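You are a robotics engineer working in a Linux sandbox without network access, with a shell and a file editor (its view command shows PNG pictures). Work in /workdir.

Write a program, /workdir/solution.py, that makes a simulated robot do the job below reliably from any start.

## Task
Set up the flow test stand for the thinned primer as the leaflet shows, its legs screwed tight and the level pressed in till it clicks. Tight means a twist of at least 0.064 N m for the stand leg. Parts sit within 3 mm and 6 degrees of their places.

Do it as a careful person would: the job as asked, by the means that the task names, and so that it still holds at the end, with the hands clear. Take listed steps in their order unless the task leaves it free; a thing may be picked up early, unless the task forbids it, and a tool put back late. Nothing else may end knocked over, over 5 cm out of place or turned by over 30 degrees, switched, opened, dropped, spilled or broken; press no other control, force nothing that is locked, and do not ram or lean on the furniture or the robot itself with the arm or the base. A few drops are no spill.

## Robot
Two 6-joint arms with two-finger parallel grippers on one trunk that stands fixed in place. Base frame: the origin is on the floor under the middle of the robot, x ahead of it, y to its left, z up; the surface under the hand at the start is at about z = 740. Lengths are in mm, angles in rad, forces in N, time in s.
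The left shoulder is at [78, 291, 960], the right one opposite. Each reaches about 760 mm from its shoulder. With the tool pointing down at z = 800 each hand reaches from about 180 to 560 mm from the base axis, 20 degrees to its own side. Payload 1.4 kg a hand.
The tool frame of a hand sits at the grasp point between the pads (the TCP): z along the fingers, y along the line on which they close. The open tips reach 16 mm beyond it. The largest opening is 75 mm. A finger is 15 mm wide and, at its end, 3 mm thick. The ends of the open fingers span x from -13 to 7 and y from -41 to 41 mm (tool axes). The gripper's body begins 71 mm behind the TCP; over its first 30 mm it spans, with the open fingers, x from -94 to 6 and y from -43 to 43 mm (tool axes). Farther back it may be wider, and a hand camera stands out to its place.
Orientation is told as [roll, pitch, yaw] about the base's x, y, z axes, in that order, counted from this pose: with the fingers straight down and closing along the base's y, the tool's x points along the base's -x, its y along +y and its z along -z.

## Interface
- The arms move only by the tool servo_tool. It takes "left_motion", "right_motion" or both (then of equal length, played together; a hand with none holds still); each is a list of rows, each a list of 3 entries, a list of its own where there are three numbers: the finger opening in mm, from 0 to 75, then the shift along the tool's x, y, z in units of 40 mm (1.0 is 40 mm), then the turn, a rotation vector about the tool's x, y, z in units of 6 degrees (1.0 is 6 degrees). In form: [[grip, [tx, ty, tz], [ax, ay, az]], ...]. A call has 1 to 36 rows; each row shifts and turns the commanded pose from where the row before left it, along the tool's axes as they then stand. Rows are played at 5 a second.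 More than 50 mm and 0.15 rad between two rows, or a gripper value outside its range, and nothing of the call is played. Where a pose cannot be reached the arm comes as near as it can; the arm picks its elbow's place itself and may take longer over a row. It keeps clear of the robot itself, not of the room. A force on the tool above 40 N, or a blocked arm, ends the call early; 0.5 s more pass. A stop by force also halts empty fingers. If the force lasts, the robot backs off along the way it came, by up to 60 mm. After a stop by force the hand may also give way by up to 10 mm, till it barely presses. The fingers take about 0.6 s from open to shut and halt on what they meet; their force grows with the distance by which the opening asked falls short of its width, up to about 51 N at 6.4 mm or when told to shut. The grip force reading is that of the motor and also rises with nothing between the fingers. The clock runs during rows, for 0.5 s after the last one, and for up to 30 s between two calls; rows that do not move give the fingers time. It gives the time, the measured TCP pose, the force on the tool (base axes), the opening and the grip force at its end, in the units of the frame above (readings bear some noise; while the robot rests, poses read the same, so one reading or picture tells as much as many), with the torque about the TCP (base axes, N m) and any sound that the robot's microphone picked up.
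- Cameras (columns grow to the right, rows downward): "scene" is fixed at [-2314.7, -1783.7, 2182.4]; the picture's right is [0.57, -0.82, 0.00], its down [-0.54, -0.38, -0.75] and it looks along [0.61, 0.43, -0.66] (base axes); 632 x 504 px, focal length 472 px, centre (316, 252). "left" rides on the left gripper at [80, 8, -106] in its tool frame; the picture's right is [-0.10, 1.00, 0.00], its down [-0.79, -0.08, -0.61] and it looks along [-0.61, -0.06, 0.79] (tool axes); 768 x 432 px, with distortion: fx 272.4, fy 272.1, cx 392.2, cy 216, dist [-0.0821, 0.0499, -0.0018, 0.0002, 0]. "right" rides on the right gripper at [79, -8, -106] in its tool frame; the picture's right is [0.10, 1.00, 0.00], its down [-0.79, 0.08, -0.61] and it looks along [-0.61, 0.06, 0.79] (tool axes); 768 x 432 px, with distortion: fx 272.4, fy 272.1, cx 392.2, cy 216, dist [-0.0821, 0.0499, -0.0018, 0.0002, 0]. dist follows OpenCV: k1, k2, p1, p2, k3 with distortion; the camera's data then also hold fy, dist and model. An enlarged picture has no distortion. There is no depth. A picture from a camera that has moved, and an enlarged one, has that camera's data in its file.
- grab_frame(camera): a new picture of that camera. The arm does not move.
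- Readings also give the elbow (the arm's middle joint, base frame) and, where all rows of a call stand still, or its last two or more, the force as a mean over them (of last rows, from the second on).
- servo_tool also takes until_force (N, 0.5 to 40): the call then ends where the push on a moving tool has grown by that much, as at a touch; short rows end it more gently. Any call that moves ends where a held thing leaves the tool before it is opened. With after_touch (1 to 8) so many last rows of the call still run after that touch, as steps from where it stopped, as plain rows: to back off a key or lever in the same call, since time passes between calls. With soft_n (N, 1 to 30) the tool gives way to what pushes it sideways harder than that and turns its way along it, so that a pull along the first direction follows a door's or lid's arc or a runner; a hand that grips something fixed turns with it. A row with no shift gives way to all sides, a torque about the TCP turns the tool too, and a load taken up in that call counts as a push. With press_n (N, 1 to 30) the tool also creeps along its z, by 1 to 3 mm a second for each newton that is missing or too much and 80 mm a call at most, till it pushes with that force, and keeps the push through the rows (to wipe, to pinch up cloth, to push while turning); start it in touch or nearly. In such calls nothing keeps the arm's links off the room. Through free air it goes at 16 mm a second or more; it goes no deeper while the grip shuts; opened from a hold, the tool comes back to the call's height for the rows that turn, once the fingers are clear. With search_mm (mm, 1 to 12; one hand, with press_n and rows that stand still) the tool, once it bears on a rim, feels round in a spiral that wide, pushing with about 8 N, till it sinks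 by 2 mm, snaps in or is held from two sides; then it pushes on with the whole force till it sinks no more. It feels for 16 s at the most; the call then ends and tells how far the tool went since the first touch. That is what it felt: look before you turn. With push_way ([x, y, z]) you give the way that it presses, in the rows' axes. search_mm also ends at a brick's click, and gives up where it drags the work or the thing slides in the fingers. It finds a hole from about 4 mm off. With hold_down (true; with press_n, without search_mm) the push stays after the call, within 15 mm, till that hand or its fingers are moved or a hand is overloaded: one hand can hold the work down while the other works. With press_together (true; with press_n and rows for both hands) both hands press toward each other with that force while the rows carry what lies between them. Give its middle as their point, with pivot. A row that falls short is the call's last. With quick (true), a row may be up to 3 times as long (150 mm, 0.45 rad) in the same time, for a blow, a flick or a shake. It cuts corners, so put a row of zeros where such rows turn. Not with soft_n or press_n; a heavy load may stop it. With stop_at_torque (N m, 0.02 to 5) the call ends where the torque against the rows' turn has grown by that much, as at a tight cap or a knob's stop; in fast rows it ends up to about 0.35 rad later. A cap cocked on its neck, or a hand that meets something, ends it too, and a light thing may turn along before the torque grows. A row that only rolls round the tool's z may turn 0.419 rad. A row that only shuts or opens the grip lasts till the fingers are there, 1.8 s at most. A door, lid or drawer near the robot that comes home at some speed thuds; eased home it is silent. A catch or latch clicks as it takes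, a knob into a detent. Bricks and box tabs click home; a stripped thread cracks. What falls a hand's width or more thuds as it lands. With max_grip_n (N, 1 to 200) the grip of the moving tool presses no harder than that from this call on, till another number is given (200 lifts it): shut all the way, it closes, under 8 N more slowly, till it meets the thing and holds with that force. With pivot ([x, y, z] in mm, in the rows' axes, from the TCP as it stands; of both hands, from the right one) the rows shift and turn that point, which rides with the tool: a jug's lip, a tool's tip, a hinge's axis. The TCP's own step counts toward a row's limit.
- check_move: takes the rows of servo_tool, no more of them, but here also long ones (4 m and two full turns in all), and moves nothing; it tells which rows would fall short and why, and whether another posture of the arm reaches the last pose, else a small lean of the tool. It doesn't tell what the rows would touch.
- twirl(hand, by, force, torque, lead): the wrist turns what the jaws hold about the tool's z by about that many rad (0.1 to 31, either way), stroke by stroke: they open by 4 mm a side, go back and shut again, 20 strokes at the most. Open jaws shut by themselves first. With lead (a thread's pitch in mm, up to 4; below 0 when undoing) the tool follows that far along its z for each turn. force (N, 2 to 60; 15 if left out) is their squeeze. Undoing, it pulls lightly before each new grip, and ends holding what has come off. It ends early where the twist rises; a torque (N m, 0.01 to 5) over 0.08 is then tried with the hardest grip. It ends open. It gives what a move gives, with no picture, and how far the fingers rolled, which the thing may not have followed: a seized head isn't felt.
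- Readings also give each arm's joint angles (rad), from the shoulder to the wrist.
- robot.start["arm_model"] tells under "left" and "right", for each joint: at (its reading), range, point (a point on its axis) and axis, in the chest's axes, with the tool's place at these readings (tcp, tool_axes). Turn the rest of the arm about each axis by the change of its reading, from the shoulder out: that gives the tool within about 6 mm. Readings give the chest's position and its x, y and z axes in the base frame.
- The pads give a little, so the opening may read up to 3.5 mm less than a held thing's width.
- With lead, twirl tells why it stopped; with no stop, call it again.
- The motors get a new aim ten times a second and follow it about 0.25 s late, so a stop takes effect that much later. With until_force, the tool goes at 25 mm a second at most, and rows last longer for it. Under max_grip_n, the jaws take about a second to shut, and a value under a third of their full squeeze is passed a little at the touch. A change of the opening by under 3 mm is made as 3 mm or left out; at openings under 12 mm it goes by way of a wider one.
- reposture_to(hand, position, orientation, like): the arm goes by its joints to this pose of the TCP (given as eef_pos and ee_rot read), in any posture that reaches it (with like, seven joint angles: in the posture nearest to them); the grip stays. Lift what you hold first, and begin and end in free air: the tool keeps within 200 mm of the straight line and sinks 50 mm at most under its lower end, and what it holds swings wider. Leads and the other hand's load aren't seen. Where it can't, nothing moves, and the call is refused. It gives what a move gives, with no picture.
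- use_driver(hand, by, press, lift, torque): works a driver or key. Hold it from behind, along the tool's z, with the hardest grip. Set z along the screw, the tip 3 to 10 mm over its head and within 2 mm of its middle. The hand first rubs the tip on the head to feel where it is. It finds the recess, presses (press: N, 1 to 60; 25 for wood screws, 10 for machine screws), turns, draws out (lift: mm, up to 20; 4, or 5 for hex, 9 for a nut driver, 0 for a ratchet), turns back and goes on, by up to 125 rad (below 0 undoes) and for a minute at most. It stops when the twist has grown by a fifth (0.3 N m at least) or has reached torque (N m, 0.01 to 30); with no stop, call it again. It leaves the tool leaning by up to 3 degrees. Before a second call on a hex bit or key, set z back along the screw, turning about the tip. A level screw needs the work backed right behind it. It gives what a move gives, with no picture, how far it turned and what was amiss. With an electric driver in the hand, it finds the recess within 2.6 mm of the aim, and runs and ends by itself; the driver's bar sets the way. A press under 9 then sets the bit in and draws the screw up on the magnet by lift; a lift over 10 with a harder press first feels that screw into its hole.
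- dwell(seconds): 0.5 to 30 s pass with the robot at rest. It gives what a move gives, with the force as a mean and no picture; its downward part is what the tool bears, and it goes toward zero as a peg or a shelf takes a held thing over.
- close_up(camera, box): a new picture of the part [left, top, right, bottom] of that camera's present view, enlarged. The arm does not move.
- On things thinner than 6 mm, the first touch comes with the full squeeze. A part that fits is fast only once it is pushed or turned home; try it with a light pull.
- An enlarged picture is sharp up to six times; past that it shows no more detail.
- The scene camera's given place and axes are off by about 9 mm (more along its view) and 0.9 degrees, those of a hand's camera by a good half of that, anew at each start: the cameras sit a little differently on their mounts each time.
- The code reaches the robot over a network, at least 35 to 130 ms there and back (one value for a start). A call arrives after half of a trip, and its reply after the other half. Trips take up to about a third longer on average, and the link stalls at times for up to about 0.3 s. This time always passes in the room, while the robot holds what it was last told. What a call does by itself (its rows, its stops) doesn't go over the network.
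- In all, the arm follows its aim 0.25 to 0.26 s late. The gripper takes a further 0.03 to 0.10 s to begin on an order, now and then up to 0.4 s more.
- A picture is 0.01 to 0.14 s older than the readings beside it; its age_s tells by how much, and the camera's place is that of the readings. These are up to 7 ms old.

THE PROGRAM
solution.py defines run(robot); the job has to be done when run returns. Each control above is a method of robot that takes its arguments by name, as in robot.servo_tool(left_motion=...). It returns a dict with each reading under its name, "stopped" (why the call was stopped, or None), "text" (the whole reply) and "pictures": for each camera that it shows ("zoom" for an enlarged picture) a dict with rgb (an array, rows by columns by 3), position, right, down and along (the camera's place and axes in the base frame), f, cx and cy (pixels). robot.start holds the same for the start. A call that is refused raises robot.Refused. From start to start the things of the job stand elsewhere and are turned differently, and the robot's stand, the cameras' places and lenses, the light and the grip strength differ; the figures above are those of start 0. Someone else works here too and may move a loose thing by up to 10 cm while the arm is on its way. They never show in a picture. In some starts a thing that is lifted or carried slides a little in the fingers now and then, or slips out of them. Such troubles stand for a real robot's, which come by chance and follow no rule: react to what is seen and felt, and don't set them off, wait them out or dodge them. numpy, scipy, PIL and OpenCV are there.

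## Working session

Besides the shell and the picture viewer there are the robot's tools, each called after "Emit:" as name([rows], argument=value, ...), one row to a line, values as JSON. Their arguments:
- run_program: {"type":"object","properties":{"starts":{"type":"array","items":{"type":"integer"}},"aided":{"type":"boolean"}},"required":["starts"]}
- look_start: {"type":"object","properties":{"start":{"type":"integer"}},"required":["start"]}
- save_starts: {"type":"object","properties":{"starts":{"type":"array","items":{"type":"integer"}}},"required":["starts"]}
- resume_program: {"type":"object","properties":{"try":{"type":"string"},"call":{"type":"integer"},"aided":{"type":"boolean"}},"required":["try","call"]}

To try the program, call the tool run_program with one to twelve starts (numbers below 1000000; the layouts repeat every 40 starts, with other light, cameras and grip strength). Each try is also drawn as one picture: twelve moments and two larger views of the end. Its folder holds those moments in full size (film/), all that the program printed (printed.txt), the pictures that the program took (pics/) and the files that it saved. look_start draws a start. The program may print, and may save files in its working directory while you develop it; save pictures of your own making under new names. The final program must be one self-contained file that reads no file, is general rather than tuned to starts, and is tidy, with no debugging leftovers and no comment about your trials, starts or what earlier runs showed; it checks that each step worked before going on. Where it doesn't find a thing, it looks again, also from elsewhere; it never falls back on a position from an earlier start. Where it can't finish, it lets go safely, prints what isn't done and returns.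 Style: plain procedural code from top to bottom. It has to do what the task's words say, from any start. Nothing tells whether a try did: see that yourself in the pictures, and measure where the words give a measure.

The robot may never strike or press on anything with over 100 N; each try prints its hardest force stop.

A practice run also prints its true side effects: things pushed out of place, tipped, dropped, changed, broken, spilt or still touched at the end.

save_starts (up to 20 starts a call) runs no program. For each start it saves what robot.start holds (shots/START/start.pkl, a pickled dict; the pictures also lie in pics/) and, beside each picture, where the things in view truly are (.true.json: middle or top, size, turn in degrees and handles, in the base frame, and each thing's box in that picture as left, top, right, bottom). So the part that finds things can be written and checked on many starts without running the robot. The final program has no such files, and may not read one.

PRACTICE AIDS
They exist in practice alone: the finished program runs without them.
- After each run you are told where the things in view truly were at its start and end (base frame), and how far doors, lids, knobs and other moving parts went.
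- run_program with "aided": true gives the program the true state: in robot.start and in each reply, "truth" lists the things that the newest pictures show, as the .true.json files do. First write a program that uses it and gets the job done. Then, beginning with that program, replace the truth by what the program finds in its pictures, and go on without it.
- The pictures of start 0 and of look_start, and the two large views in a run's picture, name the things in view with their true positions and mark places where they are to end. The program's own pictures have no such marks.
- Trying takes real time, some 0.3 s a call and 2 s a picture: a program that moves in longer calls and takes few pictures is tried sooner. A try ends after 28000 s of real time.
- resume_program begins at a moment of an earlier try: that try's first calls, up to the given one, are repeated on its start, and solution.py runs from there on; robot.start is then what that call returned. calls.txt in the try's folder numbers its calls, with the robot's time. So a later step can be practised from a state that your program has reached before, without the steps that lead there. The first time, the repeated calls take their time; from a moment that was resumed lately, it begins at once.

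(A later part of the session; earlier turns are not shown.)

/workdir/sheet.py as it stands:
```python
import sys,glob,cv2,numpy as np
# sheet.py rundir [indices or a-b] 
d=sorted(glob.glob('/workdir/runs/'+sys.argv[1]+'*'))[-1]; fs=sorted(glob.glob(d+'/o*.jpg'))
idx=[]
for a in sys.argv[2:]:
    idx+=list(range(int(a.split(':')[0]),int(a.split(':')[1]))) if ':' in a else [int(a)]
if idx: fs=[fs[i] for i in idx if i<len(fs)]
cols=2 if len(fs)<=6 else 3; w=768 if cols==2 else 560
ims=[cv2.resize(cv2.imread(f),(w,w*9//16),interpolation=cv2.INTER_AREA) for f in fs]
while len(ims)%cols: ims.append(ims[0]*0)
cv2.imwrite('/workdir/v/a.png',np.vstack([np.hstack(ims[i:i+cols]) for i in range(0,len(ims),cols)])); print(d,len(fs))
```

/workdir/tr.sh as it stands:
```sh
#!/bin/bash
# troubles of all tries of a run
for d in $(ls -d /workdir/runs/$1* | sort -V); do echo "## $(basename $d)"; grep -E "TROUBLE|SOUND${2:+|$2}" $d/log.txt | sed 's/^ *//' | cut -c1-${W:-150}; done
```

```bash
cd /workdir; W=200 ./lg 055_start17 | tail -22; W=200 ./lg 055_start29 | grep -A40 "checkpoint stopwatch" | head -60; ./tr.sh 055
```

```text
   sink -0.43 in 4 [ 0.7 -1.4 -0.4 0.1 0.3 -0.2] F [0. 0.5 0.3] M [-0.02 0.02 -0.02] lean [ 3. 10. 9. -7. 4. 1.] gap 3.9 16N
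   inspect beaker [0.59 0.67] (-0.7 -0.2 12.2 t0 h0) moved [-0.7 -0.2 0.2 0.1 0.2 -0. ] pic 30
== checkpoint beaker c552 t1005
== checkpoint ring c552 t1005
  take ring left 44 p40 h-29 grip at [18. 43. 13.] final c553 t1010
   inspect ring [0.52 0.5 ] (10.1 189.8 17.8 t0 h0) moved [ 0.6 0.1 -0.2 0.1 0.1 0.3] pic 31
  took F [-0.5 -0.6 -3. ] M [ 0.1 -0.05 0.01] lean [ 2. -21. -16. -10. -11. -8.] gap 43.2 50N
   put (0.0 0.0 122.0 t0 h0) p40 h-30 c566 t1031
   held ring 0.48 moved [-1.2 -0.4 1. -0.8 -1.1 -0.7] (1.6 -1.0 160.0 t1 h1) pic 32
   held ring 0.47 moved [ 0. -0. -0. -0.3 -0.1 -0.3] (0.0 0.7 139.8 t0 h1) pic 33
   sink 10.76 in 11 [ 0.4 -0.9 10.8 -0. 0.2 -0.1] F [-1.5 -0.2 4.9] M [0.06 0.1 0.13] lean [10. 39. 29. -8. 20. 15.] gap 43.2 50N
   held ring 0.47 moved [-0.1 0. 0.1 -0.1 -0. -0.1] (0.5 -1.0 134.1 t0 h0) pic 34
   held ring 0.47 moved [-0. -0. 0. -0.1 -0. -0.1] (-1.2 0.4 139.5 t0 h0) pic 35
   sink 10.47 in 11 [ 0.2 -1.6 10.5 -0.2 0.3 0. ] F [-4.5 1.4 1.8] M [0.08 0.05 0.1 ] lean [ 5. 42. 22. -14. 14. 11.] gap 43.2 50N
   held ring 0.47 moved [-0. 0. 0.1 -0.1 -0.1 -0. ] (0.3 -0.8 134.1 t0 h0) pic 36
   held ring 0.47 moved [-0. 0. 0. 0.1 -0. 0.1] (-0.7 -0.1 155.8 t0 h-0) pic 37
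   held ring 0.47 moved [ 0. -0. 0. -0.1 -0.1 -0. ] (0.4 1.0 144.2 t1 h0) pic 38
   sink 10.38 in 13 [ 0.5 -0.8 10.4 -0.1 0.3 -0. ] F [-2.1 0.6 3.6] M [0.07 0.1 0.12] lean [ 8. 40. 37. -11. 10. 11.] gap 42.9 50N
   held ring 0.47 moved [-0. 0. 0.1 -0. -0.2 0. ] (0.7 -1.1 134.0 t0 h0) pic 39
   held ring 0.47 moved [-0. -0.1 0.1 -0.1 -0. -0.1] (-1.5 -1.6 143.5 t0 h-0) pic 40
   sink 9.59 in 17 [ 0.6 -0.8 9.6 -0. 0.4 -0.1] F [-3.4 -0.1 8.5] M [-0.02 0.12 0.18] lean [ 9. 60. 53. -18. 32. 27.] gap 42.9 50N
   free_hands c676 t1144
== checkpoint stopwatch c400 t812
  take stopwatch right 44 p19 h149 grip at [-20. 0. 24.] final c401 t816
   inspect stopwatch [0.58 0.55] (-161.6 -67.0 0.0 t0 h150) moved [-0.7 0.6 0. -0. 0. 0.1] pic 21
  took F [2.1 2.2 0.1] M [0.01 0. 0.01] lean [ 5. -19. 14. -1. 4. 7.] gap 43.6 24N
   put (3.9 -106.4 20.6 t9 h-0) p25 h0 c412 t839
   held stopwatch 0.47 moved [-1.7 -0.5 -0.5 0.7 -1.5 0.4] (5.4 -109.0 55.8 t9 h-1) pic 22
   held stopwatch 0.52 moved [ 0.9 0.1 -0.5 -0.2 1.1 0.1] (2.2 -106.9 30.5 t8 h-0) pic 23
   tuck [ 1.2 1.5 3.5 0.1 -0.8 -0.1] F [2.3 2.8 0. ] M [ 0.01 0.03 -0.04] lean [ -6. -17. 31. -11. -3. -7.] gap 43.6 23N
   sink 2.60 in 6 [ 0.4 1.4 2.6 0.8 -0.5 0.2] F [-0.4 0.9 5.6] M [-0.13 0.04 -0.02] lean [-10. 36. 26. 21. -11. -11.] gap 43.6 23N
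   held stopwatch 0.52 moved [ 0. 0. 0.1 0. 0.1 -0. ] (4.3 -105.5 23.9 t9 h-0) pic 24
   held stopwatch 0.50 moved [-0. -0. -0.1 -0.1 -0.1 -0.1] (5.4 -106.2 34.7 t9 h-0) pic 25
   tuck [ 3.4 4. 1.6 1.1 -1.5 0.2] F [ 3.7 1.9 -0.6] M [-0.02 0.03 0.02] lean [ -4. -13. 13. 26. -6. -4.] gap 43.6 23N
   sink 0.95 in 2 [ 1.2 3.7 1. 0.8 -0.6 0.3] F [0.7 2.1 2.6] M [-0.04 0.05 0. ] lean [ -8. 24. 2. 54. -15. -5.] gap 43.6 24N
   inspect stopwatch [0.55 0.41] (11.4 -103.1 16.3 t1 h0) moved [ 6.3 2. 4.3 0.1 -1. 0.4] pic 26
== checkpoint stopwatch c457 t904
  fetch stopwatch c458 t908
  TROUBLE in fetch no hand can get at the stopwatch c458 t908 
free_hands c458 t908
find_all c458 t908
placed: ['leg 1', 'leg 2', 'leg 3']
== checkpoint found c480 t956
  fetch stopwatch c482 t963
  TROUBLE in fetch no hand can get at the stopwatch c482 t963 
free_hands c482 t963
find_all c482 t963
placed: ['leg 1', 'leg 2', 'leg 3']
== checkpoint found c504 t1008
  fetch stopwatch c506 t1015
  TROUBLE in fetch no hand can get at the stopwatch c506 t1015 
free_hands c506 t1015
find_all c506 t1015
placed: ['leg 1', 'leg 2', 'leg 3']
== checkpoint found c528 t1062
  fetch stopwatch c530 t1069
  TROUBLE in fetch no hand can get at the stopwatch c530 t1069 
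free_hands c530 t1069
free_hands c530 t1069
## 055_start5
TROUBLE in inspect the beaker is not where it should be c337 t672 
TROUBLE in travel the left arm finds no free way c387 t767 
SOUND snap snap c557
## 055_start12
SOUND snap snap c503
## 055_start17
TROUBLE in travel the left arm was stopped: stopped in row 12 (left hand): the held thing left the tool; the commanded pose is now the measured one c8
## 055_start18
SOUND snap snap c462
## 055_start19
SOUND snap snap c573
## 055_start23
TROUBLE in inspect the stopwatch is not where it should be c410 t747 
SOUND snap snap c617
## 055_start25
TROUBLE in take the left arm was stopped: stopped in row 6 (left hand): the held thing left the tool; the commanded pose is now the measured one c66 t
TROUBLE in take the stopwatch lies otherwise than it seemed c527 t1027 
TROUBLE in take the right arm was stopped: stopped in row 7 (right hand): the held thing left the tool; the commanded pose is now the measured one c57
TROUBLE in take the fingers missed the level c726 t1365 
SOUND snap snap c865
## 055_start29
TROUBLE in take the level lies otherwise than it seemed c36 t97 
TROUBLE in fetch no hand can get at the stopwatch c458 t908 
TROUBLE in fetch no hand can get at the stopwatch c482 t963 
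TROUBLE in fetch no hand can get at the stopwatch c506 t1015 
TROUBLE in fetch no hand can get at the stopwatch c530 t1069 
```

```bash
cd /workdir && python3 sheet.py 055_start29 23:27; grep -h -E "tuck" -A1 runs/04[135]*/log.txt runs/055*/log.txt | grep -E "tuck|sink" | cut -c1-75 | paste - - | sed 's/ F \[[^t]*\t/ | /; s/  */ /g' | cut -c1-110
```

```text
/workdir/runs/055_start29 4
 tuck [-0.2 0.9 -1.5 0.8 0.6 0.2] | sink -1.52 in 0 [-0.2 0.9 -1.5 0.8 0.6 0.2] F [-2.6 2.2 0.5] M [-0.03 0.
 tuck [ 1.5 -1.2 -1. -0.7 -0.9 -0. ] | sink -0.98 in 0 [ 1.5 -1.2 -1. -0.7 -0.9 -0. ] F [ 2.7 -1.7 2.1] M [0.0
 tuck [ 2.6 -2.7 1. -0.7 -1.1 -0. ] | sink 0.72 in 2 [ 2.7 -2. 0.7 -0.8 -1.2 0. ] F [ 0.8 -0.8 3.4] M [ 0.02 -
 tuck [ 0.2 -1.4 2.4 -1. -0.2 0.1] | sink 0.01 in 4 [ 0.8 -0.7 0. -1.1 -0.4 0.1] F [-0.3 0. 3.2] M [ 0.07 0.0
 tuck [ 0.3 1. -2. 0.3 -0.6 0. ] | sink -1.97 in 0 [ 0.3 1. -2. 0.3 -0.6 0. ] F [-1.3 0.2 -0.3] M [-0.01 -0
 tuck [1. 1.6 1.1 0.4 0.4 0.3] | sink -0.40 in 1 [ 0.6 0.6 -0.4 0.4 0.3 0.5] F [-1.6 0.2 3.6] M [-0.04 -0
 tuck [-0.4 1.7 -0.4 0.1 0.3 0.2] | sink -0.40 in 0 [-0.4 1.7 -0.4 0.1 0.3 0.2] F [-1.4 0.1 -0.5] M [0. 0. 0
 tuck [ 0.8 -0.1 2.3 -0.1 -0.1 0. ] | sink -1.20 in 2 [ 0.8 0.8 -1.2 0.1 -0.4 0.2] F [-1.7 2.9 0.4] M [-0.02 0
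 tuck [-0.1 -0.5 -0.6 -0.3 -0.4 -0.1] | sink -0.63 in 0 [-0.1 -0.5 -0.6 -0.3 -0.4 -0.1] F [ 0.2 -1.3 0.8] M [0
 tuck [-0.1 1.2 1.5 0.6 0.3 0.5] | sink -0.45 in 1 [-0.2 1.8 -0.4 0.8 0.3 0.4] F [-0.9 0.8 0.5] M [-0.01 -0
 tuck [-0.9 0.5 1.1 0.6 0.7 0.3] | sink 0.43 in 2 [-1.1 0.7 0.4 0.6 0.8 0.3] F [-1.5 0.6 0.9] M [-0.03 0. 0
 tuck [-0.3 0.4 -0.2 0.6 -0.3 -0. ] | sink -0.25 in 0 [-0.3 0.4 -0.2 0.6 -0.3 -0. ] F [1.3 0.1 2.7] M [-0.05 0
 tuck [ 1.3 1.1 -0.1 0.6 -0.8 -0.3] | sink -0.11 in 0 [ 1.3 1.1 -0.1 0.6 -0.8 -0.3] F [2. 2.1 1.8] M [-0.09 0.
 tuck [ 1.4 1.4 -0.3 0.7 -0.7 -0. ] | sink -0.28 in 0 [ 1.4 1.4 -0.3 0.7 -0.7 -0. ] F [1.4 1.5 2.1] M [-0.05 0
 tuck [-0.5 1. -1. 0.2 0.6 0. ] | sink -1.01 in 0 [-0.5 1. -1. 0.2 0.6 0. ] F [-1.1 -0.1 0.3] M [ 0. -0.02
 tuck [ 2.2 2.4 8.4 0.9 -0.8 0. ] | sink 8.02 in 6 [ 1. 1.4 8. 1. -0.8 0. ] F [1.3 1.8 5.5] M [-0.03 0.15 -0
 tuck [-0. -1.3 1.9 -0.6 -0.6 -0.2] | sink -1.17 in 3 [ 1. -1.9 -1.2 -0.6 -0.5 -0.1] F [-0.4 -0.5 1.2] M [0.01
 tuck [ 0.4 -1.5 2.1 -0.1 -0.3 -0.5] | sink 1.58 in 6 [ 0.8 -0.9 1.6 -0.4 -0.1 -0.3] F [-2.4 -4.1 7. ] M [-0.0
 tuck [ 0.1 2.3 -2.1 0. -0.6 0.1] | sink -2.08 in 0 [ 0.1 2.3 -2.1 0. -0.6 0.1] F [ 0.5 -0.6 -0.2] M [0.02 0
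 tuck [-0.6 -0.1 0.2 0.2 0.2 0.2] | sink -1.23 in 1 [-1.1 -0.2 -1.2 0.2 0.3 0.3] F [-2.2 0. 0.7] M [ 0.01 -0
 tuck [-0.3 1. 0.7 -0. -0.6 -0. ] | sink 0.45 in 2 [-0.1 0.7 0.5 -0.1 -0.5 -0.1] F [0.4 1.5 2.3] M [-0.08 0.
 tuck [-1.3 -1.9 -0.9 -0.1 -0.4 -0.4] | sink -0.94 in 0 [-1.3 -1.9 -0.9 -0.1 -0.4 -0.4] F [ 0.5 -0.1 0.9] M [0
 tuck [ 0.8 1.3 -0.6 0.7 -0.5 -0.1] | sink -0.65 in 0 [ 0.8 1.3 -0.6 0.7 -0.5 -0.1] F [0.8 0.3 1.5] M [-0.05 0
 tuck [ 0.5 1. -0.2 0.3 -0.7 -0.1] | sink -0.23 in 0 [ 0.5 1. -0.2 0.3 -0.7 -0.1] F [-0.7 0.1 2.1] M [-0.07 0
 tuck [ 1.9 3.2 3.3 1.3 -0.8 -0. ] | sink 0.87 in 6 [ 1.3 -0.3 0.9 0.6 -0.9 0.2] F [-1. 1.3 4.6] M [-0.05 -0.
 tuck [ 1. 1.6 0.1 0.5 -0.8 -0.1] | sink -0.04 in 1 [ 1. 1.4 -0. 0.4 -0.8 -0.1] F [-0.5 1.1 1. ] M [-0.06 0.
 tuck [-0.7 0.9 1.9 0.3 -0.4 -0.1] | sink 1.12 in 5 [-0.3 1. 1.1 0.4 -0.1 0. ] F [-2.1 -0.3 1.8] M [-0.08 0.1
 tuck [ 0.1 1.5 0.1 0.7 -0.6 -0.2] | sink -0.05 in 2 [ 0.2 1.3 -0.1 0.8 -0.5 -0.1] F [0.2 1.8 0.3] M [ 0. 0.0
 tuck [ 0.1 2.1 -1. -0.2 -0.6 -0. ] | sink -0.97 in 0 [ 0.1 2.1 -1. -0.2 -0.6 -0. ] F [ 0.6 -0.8 2. ] M [0.04 
 tuck [ 0.3 0.9 -0.6 0.5 -0.6 0. ] | sink -0.64 in 0 [ 0.3 0.9 -0.6 0.5 -0.6 0. ] F [-0.2 0.5 0.2] M [-0.01 0
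 tuck [-0.6 -0.2 1. -0.8 -0.4 0.3] | sink 0.79 in 2 [-0.9 -0.8 0.8 -0.7 -0.2 0.1] F [-0.7 0.1 1.6] M [0.03 0.
 tuck [-0.3 0.6 0.3 0.4 0.6 0.4] | sink -0.18 in 2 [-0.6 0.4 -0.2 0.4 0.6 0.4] F [-3. -0.3 2.4] M [-0.01 -0
 tuck [-0.8 0.3 -1.5 -0.1 -0.3 -0.1] | sink -1.47 in 0 [-0.8 0.3 -1.5 -0.1 -0.3 -0.1] F [ 1.1 -1.6 3.1] M [0.0
 tuck [-0. 0.8 1.1 0.3 -0.5 0.3] | sink 1.00 in 2 [ 1.5 0.9 1. 0.5 -0.7 0.1] F [-2.5 -0.1 0.7] M [-0.05 -0.
 tuck [ 1.2 1.5 3.5 0.1 -0.8 -0.1] | sink 2.60 in 6 [ 0.4 1.4 2.6 0.8 -0.5 0.2] F [-0.4 0.9 5.6] M [-0.13 0.0
 tuck [ 3.4 4. 1.6 1.1 -1.5 0.2] | sink 0.95 in 2 [ 1.2 3.7 1. 0.8 -0.6 0.3] F [0.7 2.1 2.6] M [-0.04 0.05 
 tuck [ 1.3 1.8 -1.4 0.6 -0.7 0.1] | sink -1.45 in 0 [ 1.3 1.8 -1.4 0.6 -0.7 0.1] F [0.9 2.6 0.6] M [-0.01 0.
```

View /workdir/v/a.png

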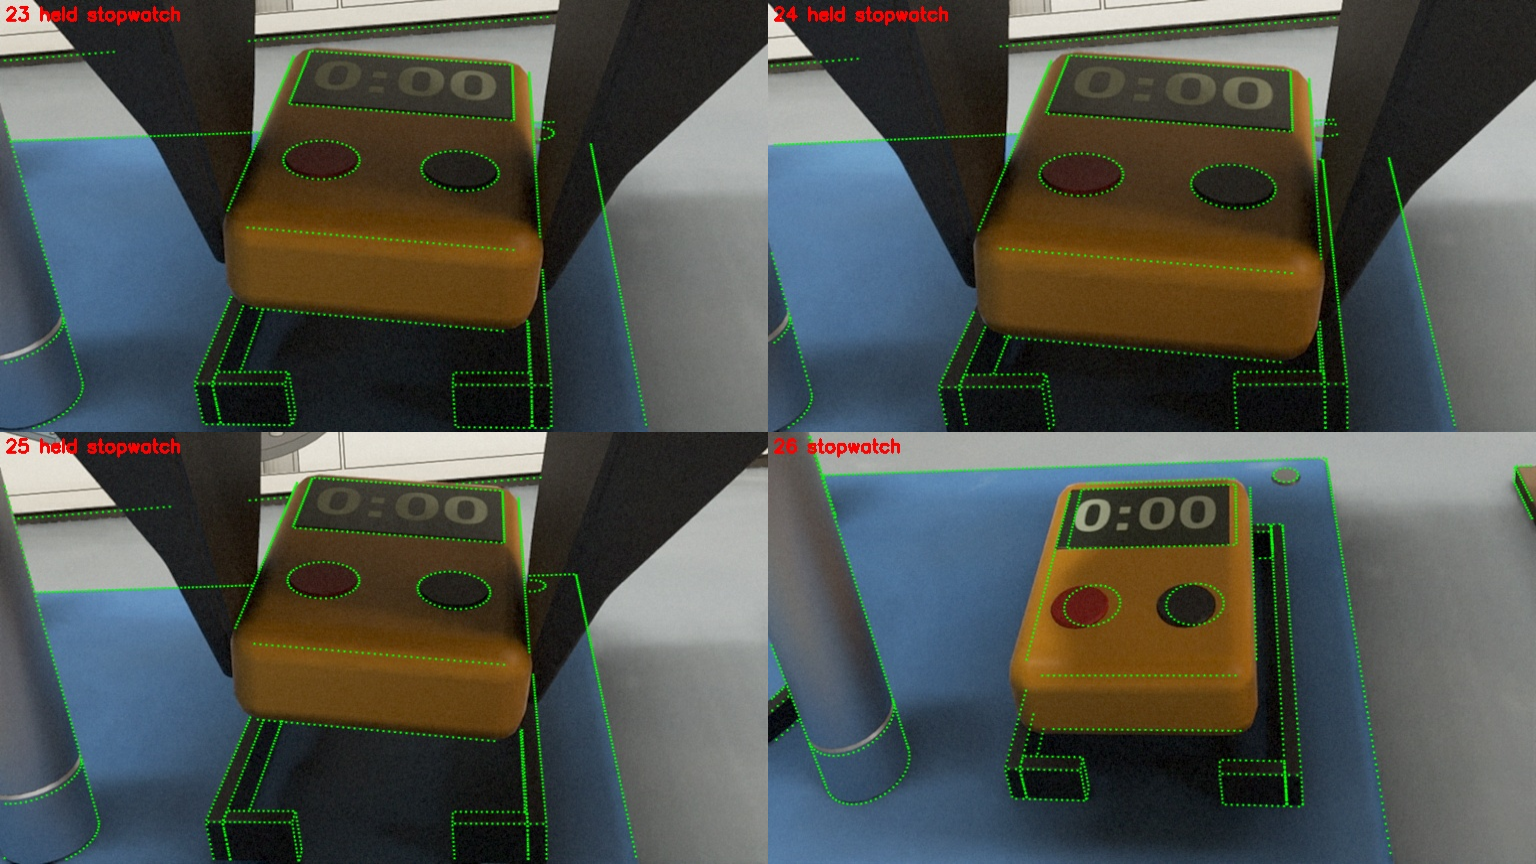

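```bash
cd /workdir && cat src/60_finding.py
```

```text
# ---------------------------------------------------------------- finding the bench and the things on it

def tint(pic, colour):
    """Where the picture has that colour."""
    if colour not in pic:
        rgb = cv2.GaussianBlur(pic["rgb"].astype(np.float32) / 255, (0, 0), 0.8)
        h, s, v = np.moveaxis(cv2.cvtColor(rgb, cv2.COLOR_RGB2HSV), 2, 0)
        hue, width, least, most, light = colour
        s = s * (s * v > 0.07)
        pic[colour] = np.float32((np.abs((h - hue + 180) % 360 - 180) < width) & (least <= s) & (s <= most) & (v <= light))
    return pic[colour]


def lookup(pic, image, points):
    """The image's values where the points appear."""
    u, v = np.moveaxis(np.clip(project(pic, points)[0].round(), 0, pic["size"] - 1).astype(int), -1, 0)
    return image[v, u] * framed(pic, points, 0)


def find_bench(pics):
    """Puts the bench frame roughly in place by the blue plate and the brown boards beside it."""
    x, y = np.meshgrid(np.arange(-100, 1200, 8.0), np.arange(-900, 900, 8.0), indexing="ij")
    ground = carry(STATE["base"], np.stack([x, y, 748 + 0 * x], -1))
    blue, brown = (np.mean([lookup(pic, tint(pic, colour), ground) for pic in pics], 0) for colour in (BLUE, BROWN))
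    u, v = np.meshgrid(*[np.arange(-344, 345, 8.0)] * 2, indexing="ij")

    def stamp(solids, turn):
        own = carry(spin(2, -turn), np.stack([u, v, 5 + 0 * u], -1)).reshape(-1, 3)
        d = np.min([distance(dict(s, planes=s["planes"][s["planes"][:, 2] == 0]), own) for s in solids], 0)
        return np.select([d < 0, d < 25], [1, -0.5]).reshape(u.shape).astype(np.float32)

    best = (0, None)
    for turn in np.radians(np.arange(-90, 91, 4)):
        merit = (cv2.filter2D(blue, -1, stamp(BASE_PLATE[:1], turn))
                 + 0.3 * cv2.filter2D(brown, -1, stamp([LEG_TRAY[0], HOLDER_STRIP[0]], turn)))
        i = np.unravel_index(merit.argmax(), merit.shape)
        if merit[i] > best[0]:
            best = merit[i], shift(x[i], y[i], 740) @ spin(2, turn)
    if best[0] < 120:
        return False
    STATE["base"] = inv(best[1])
    STATE["errors"][:] = 0
    STATE["doubt"] = np.diag(np.r_[12, 12, 4, 0.002, 0.002, 0.04, ERRORS[6:]] ** 2)
    STATE["sightings"].clear()
    for name, solids in (("plate", BASE_PLATE), ("leg tray", LEG_TRAY), ("holders", HOLDER_STRIP),
                         ("gun tray", GUN_TRAY)):
        THINGS[name] = dict(solids=solids, T=np.eye(4), fixed=True, board=True)
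    for name, solids in (("room", ROOM), ("gun", SPRAY_GUN), ("rests", RESTS)):
        THINGS[name] = dict(solids=solids, T=np.eye(4))
    return True


def ridges(tones, faint):
    """How clearly an edge passes each pixel, for eight directions of its normal."""
    dx, dy = (cv2.Sobel(tones, -1, *order, scale=0.125) for order in ((1, 0), (0, 1)))
    rises = np.array([norm(dx * np.cos(a) + dy * np.sin(a), axis=2) for a in np.arange(8) * np.pi / 8], np.float32)
    strength = np.clip((rises - 1.5 * np.roll(rises, 4, 0)) / np.float32(faint) - 0.5, 0, None)
    return strength / (strength + 1.5)


def covered(pic, things):
    """Where in the picture the things are."""
    u, v = np.meshgrid(*(np.arange(1.5, n, 4) for n in pic["size"]))
    rays = np.stack([u - pic["middle"][0], v - pic["middle"][1], pic["f"] + 0 * u], -1) * 1500 / pic["f"]
    mask = hidden(things, pic["cam"][:3, 3], carry(pic["cam"], rays.reshape(-1, 3))).reshape(u.shape)
    return cv2.dilate(cv2.resize(mask.astype(np.float32), tuple(pic["size"])), np.ones((5, 5)))


def off_boards(pic):
    """Where the picture shows none of the boards, and where none of their edges."""
    if "plain" not in pic:
        boards = [thing for thing in THINGS.values() if "board" in thing]
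        pic["plain"] = 1 - covered(pic, boards), np.ones(pic["size"][::-1], np.float32)
        for pixel in project(pic, edges(boards, pic, boards, 1.5)[:, :3])[0]:
            cv2.circle(pic["plain"][1], pixel.round().astype(int), 2, 0.0, -1)
    return pic["plain"]


def evidence(part, grid, pics, known):
    """How much the pictures show something like the part at each point, where no known thing accounts for it."""
    votes, voices = np.zeros(len(grid)), np.full(len(grid), 0.6)
    for pic in pics:
        eye, robot = pic["cam"][:3, 3], in_the_way(pic)
        bare, unlined = off_boards(pic)
        clear = unlined * (1 - covered(pic, [thing for thing in known if "board" not in thing] + robot))
        like = cv2.blur(tint(pic, part["colour"]), (3, 3))
        if part["colour"] not in (RED, BLACK):
            like *= cv2.dilate(unlined * ridges(pic["tones"], pic["faint"]).max(0), np.ones((5, 5))) * (0.6 + 0.4 * bare)
        like += sum(2 * tint(pic, colour) for colour, _ in part["marks"])
        rows = np.flatnonzero(framed(pic, grid))
        rows = rows[~hidden(known + robot, eye, grid[rows])]
        blur = 0.5 * min(part["size"], 50) * pic["f"] / eye[2]
        for total, image in ((votes, like * clear), (voices, clear)):
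            total[rows] += lookup(pic, cv2.GaussianBlur(image, (0, 0), blur), grid[rows])
    return votes / voices * (1 - grid[:, 2] / 400)


def spots(part, pics, known):
    """The points with the most evidence of the part, not counting what the first survey showed there too."""
    (x0, x1, y0, y1), pace = BENCH_TOP, min(part["size"] / 2.5, 12)
    grid = np.stack(np.meshgrid(np.arange(x0, x1 - 100, pace), np.arange(y0, y1, pace), [12.0, 28, 48, 72, 105, 140]), -1)
    grid = grid.reshape(-1, 3)
    merit = evidence(part, grid, pics, known) - 0.8 * evidence(part, grid, *STATE["first survey"])
    while merit.max() > 0.03:
        spot = grid[merit.argmax()]
        yield spot
        merit[norm((grid - spot) * [1, 1, 0.6], axis=1) < min(1.2 * part["size"], 45)] = 0


def aimed(pic, part, spot, known):
    """What a picture tells around a spot, as seen straight on: eight layers of edges, then one for each colour."""
    eye = pic["cam"][:3, 3]
    ahead = (spot - eye) / norm(spot - eye)
    right = np.cross(pic["cam"][:3, 1], ahead)
    right /= norm(right)
    pace = max(part["size"] / 26, 0.6)
    view = dict(cam=shift(*eye), f=norm(spot - eye) / pace, middle=np.array([64, 64]), size=np.array([128, 128]))
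    view["cam"][:3, :3] = np.c_[right, np.cross(ahead, right), ahead]
    u, v = np.meshgrid(*[np.arange(-64, 64) * pace] * 2)
    plane = spot + u[..., None] * right + v[..., None] * view["cam"][:3, 1]
    before = (eye + (plane[::2, ::2] - eye) * (1 - 0.3 * part["size"] / norm(spot - eye))).reshape(-1, 3)
    shown = framed(pic, before) & ~hidden(known + in_the_way(pic), eye, before)
    shown = cv2.erode(cv2.resize(shown.reshape(64, 64).astype(np.float32), (128, 128)), np.ones((3, 3)))
    pixels = project(pic, plane)[0].astype(np.float32)
    detail = pic["f"] / view["f"]

    def warped(image):
        return cv2.remap(cv2.GaussianBlur(image, (0, 0), 0.4 * detail), pixels, None, cv2.INTER_LINEAR,
                         borderMode=cv2.BORDER_REPLICATE)

    bare, unlined = off_boards(pic)
    lines = ridges(warped(pic["tones"]), 0.5 * pic["faint"] * min(detail, 1))
    lines = np.array([cv2.blur(cv2.dilate(layer, np.ones((2, 2))), (2, 2), anchor=(0, 0)) for layer in lines])
    usual = np.array([cv2.GaussianBlur(layer, (0, 0), 6) for layer in lines])
    lines = (lines - 0.08 - (usual + usual.mean(0)) / 2) * (warped(unlined) if detail < 3 else 1)
    own = tint(pic, part["colour"])
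    colours = [warped((part["colour"] not in (SHINY, GREY)) * 0.4 * own * bare - 0.6 * (1 - own))]
    colours += [warped(tint(pic, colour)) - 0.3 for colour, _ in part["marks"]]
    return dict(view, layers=(np.concatenate([lines, colours]) * shown).ravel(), shown=shown[44:84, 44:84].mean(),
                worth=shown[44:84, 44:84].mean() * min(detail, 1.5))


def likeness(part, T, view, offsets):
    """How much the view looks like the part at this pose, shifted by each of the offsets."""
    thing = dict(part, T=T)
    E = np.vstack([edges([thing], view, [thing], 4.0), edges([dict(solids=part["streaks"], T=T)], view, [], 4.0)])
    pixels = project(view, E[:, :3])[0]
    du, dv = (project(view, E[:, :3] + 0.1 * E[:, 3:])[0] - pixels).T
    paint = [carry(T, part["middle"] + 0.9 * (part["skin"][::len(part["skin"]) // 25] - part["middle"]))]
    for _, points in part["marks"]:
        points = carry(T, points)
        paint.append(points[~hidden([thing], view["cam"][:3, 3], points)])
    layers = [np.round(np.arctan2(du, -dv) * 8 / np.pi) % 8] + [[8 + i] * len(p) for i, p in enumerate(paint)]
    cells = np.concatenate(layers) * 128 ** 2 + np.vstack([pixels, project(view, np.vstack(paint))[0]]).round() @ [1, 128]
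    middle = carry(T, part["middle"])
    moves = (project(view, middle + offsets)[0] - project(view, middle)[0]).round() @ [1, 128]
    return view["layers"].take((cells + moves[:, None]).astype(int), mode="clip").sum(1)


def views_of(part, spot, pics, known):
    """The best four views of a spot."""
    views = [aimed(pic, part, spot, known) for pic in pics if framed(pic, spot[None], -40)[0]]
    return sorted(views, key=lambda view: -view["worth"])[:4]


def poses_at(part, spot, views, leans):
    """The poses near a spot that look most like the part, no two of them turned alike; the best first."""
    steps = np.arange(-9, 10) * max(part["size"] / 16, 1.2)
    found = []
    for lean in np.radians(leans):
        headings = np.linspace(0, 360, 1 + int(max(24, 0.7 * part["size"]) * (np.sin(lean) if part["round"] else 1)), False)
        for T in resting(part, *spot[:2], np.radians(headings), lean):
            floors = spot[2] - carry(T, part["middle"])[0, 2] + np.arange(-12, 13, 6)
            offsets = np.stack(np.meshgrid(steps, steps, np.r_[0, 3, 6, 12, 18, floors[floors > 20]]), -1).reshape(-1, 3)
            merit = sum(likeness(part, T, view, offsets) for view in views) - 0.3 * np.minimum(offsets[:, 2], 30)
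            found.append((merit.max(), shift(*offsets[merit.argmax()]) @ T))
    poses, axes = [], np.s_[:3, 2 * part["round"]:3]
    for merit, T in sorted(found, key=lambda pose: -pose[0]):
        if all(norm((T - better)[axes]) > 0.2 for _, better in poses):
            poses.append((merit, T))
    return poses


def settled(part, T, within=0.06):
    """The pose made true to the way that the part rests, where it comes close to that."""
    middle, leans = carry(T, part["middle"])[0], np.radians(part["rests"])
    error = leans[np.abs(leans - tilt(T)).argmin()] - tilt(T)
    heading = spin(2, np.arctan2(T[1, 2], T[0, 2]))
    if abs(error) < within:
        T = motion(np.r_[0, 0, 0, error * heading[:3, 1]], middle) @ T
    if part["round"] and np.sin(tilt(T)) > 0.1:
        T = shift(*T[:3, 3]) @ heading @ spin(1, tilt(T))
    points = carry(T, part["skin"])
    floors = [thing for thing in THINGS.values() if "skin" not in thing]
    gap = clearance(np.eye(4)[None], points[points[:, 2] < points[:, 2].min() + 1.5], floors, 10)[0]
    return shift(0, 0, -gap * (abs(gap) < 4.5)) @ T


def proof(part, pics, known, tries):
    """How sure it is that the part stands near its pose, and that pose as fitted to the pictures."""
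    T, quality = fit_part(part, pics, spread(max(part["size"] / 20, 2), 0.1), known, tries=tries)
    gap = min(carry(T, part["skin"])[:, 2].min(), clearance(T[None], part["skin"], known, 10)[0])
    if abs(gap) > 8 or clearance(T[None], part["middle"][None], known, 1)[0] < 0:
        return 0.0, T
    alike = sum(likeness(part, T, view, np.zeros((1, 3)))[0]
                for view in views_of(part, carry(T, part["middle"])[0], pics, known))
    return max(alike, 0) * (quality - 0.15) * (1.6 if part["streaks"] else 1), T


def best_pose(part, spot, pics, known, leans, effort):
    """How sure it is that the part lies near a spot, and its pose there."""
    views = views_of(part, spot, pics, known)
    poses = poses_at(part, spot, views, leans) if views else []
    found = [proof(dict(part, T=T), pics, known, effort + 2) for merit, T in poses[:effort]
             if merit > max(0.6 * poses[0][0], 5)]
    for _ in range(effort // 3 if found else 0):
        found.append(proof(dict(part, T=max(found, key=lambda pose: pose[0])[1]), pics, known, effort + 2))
    return max(found, key=lambda pose: pose[0], default=(0.0, shift(*spot)))
```

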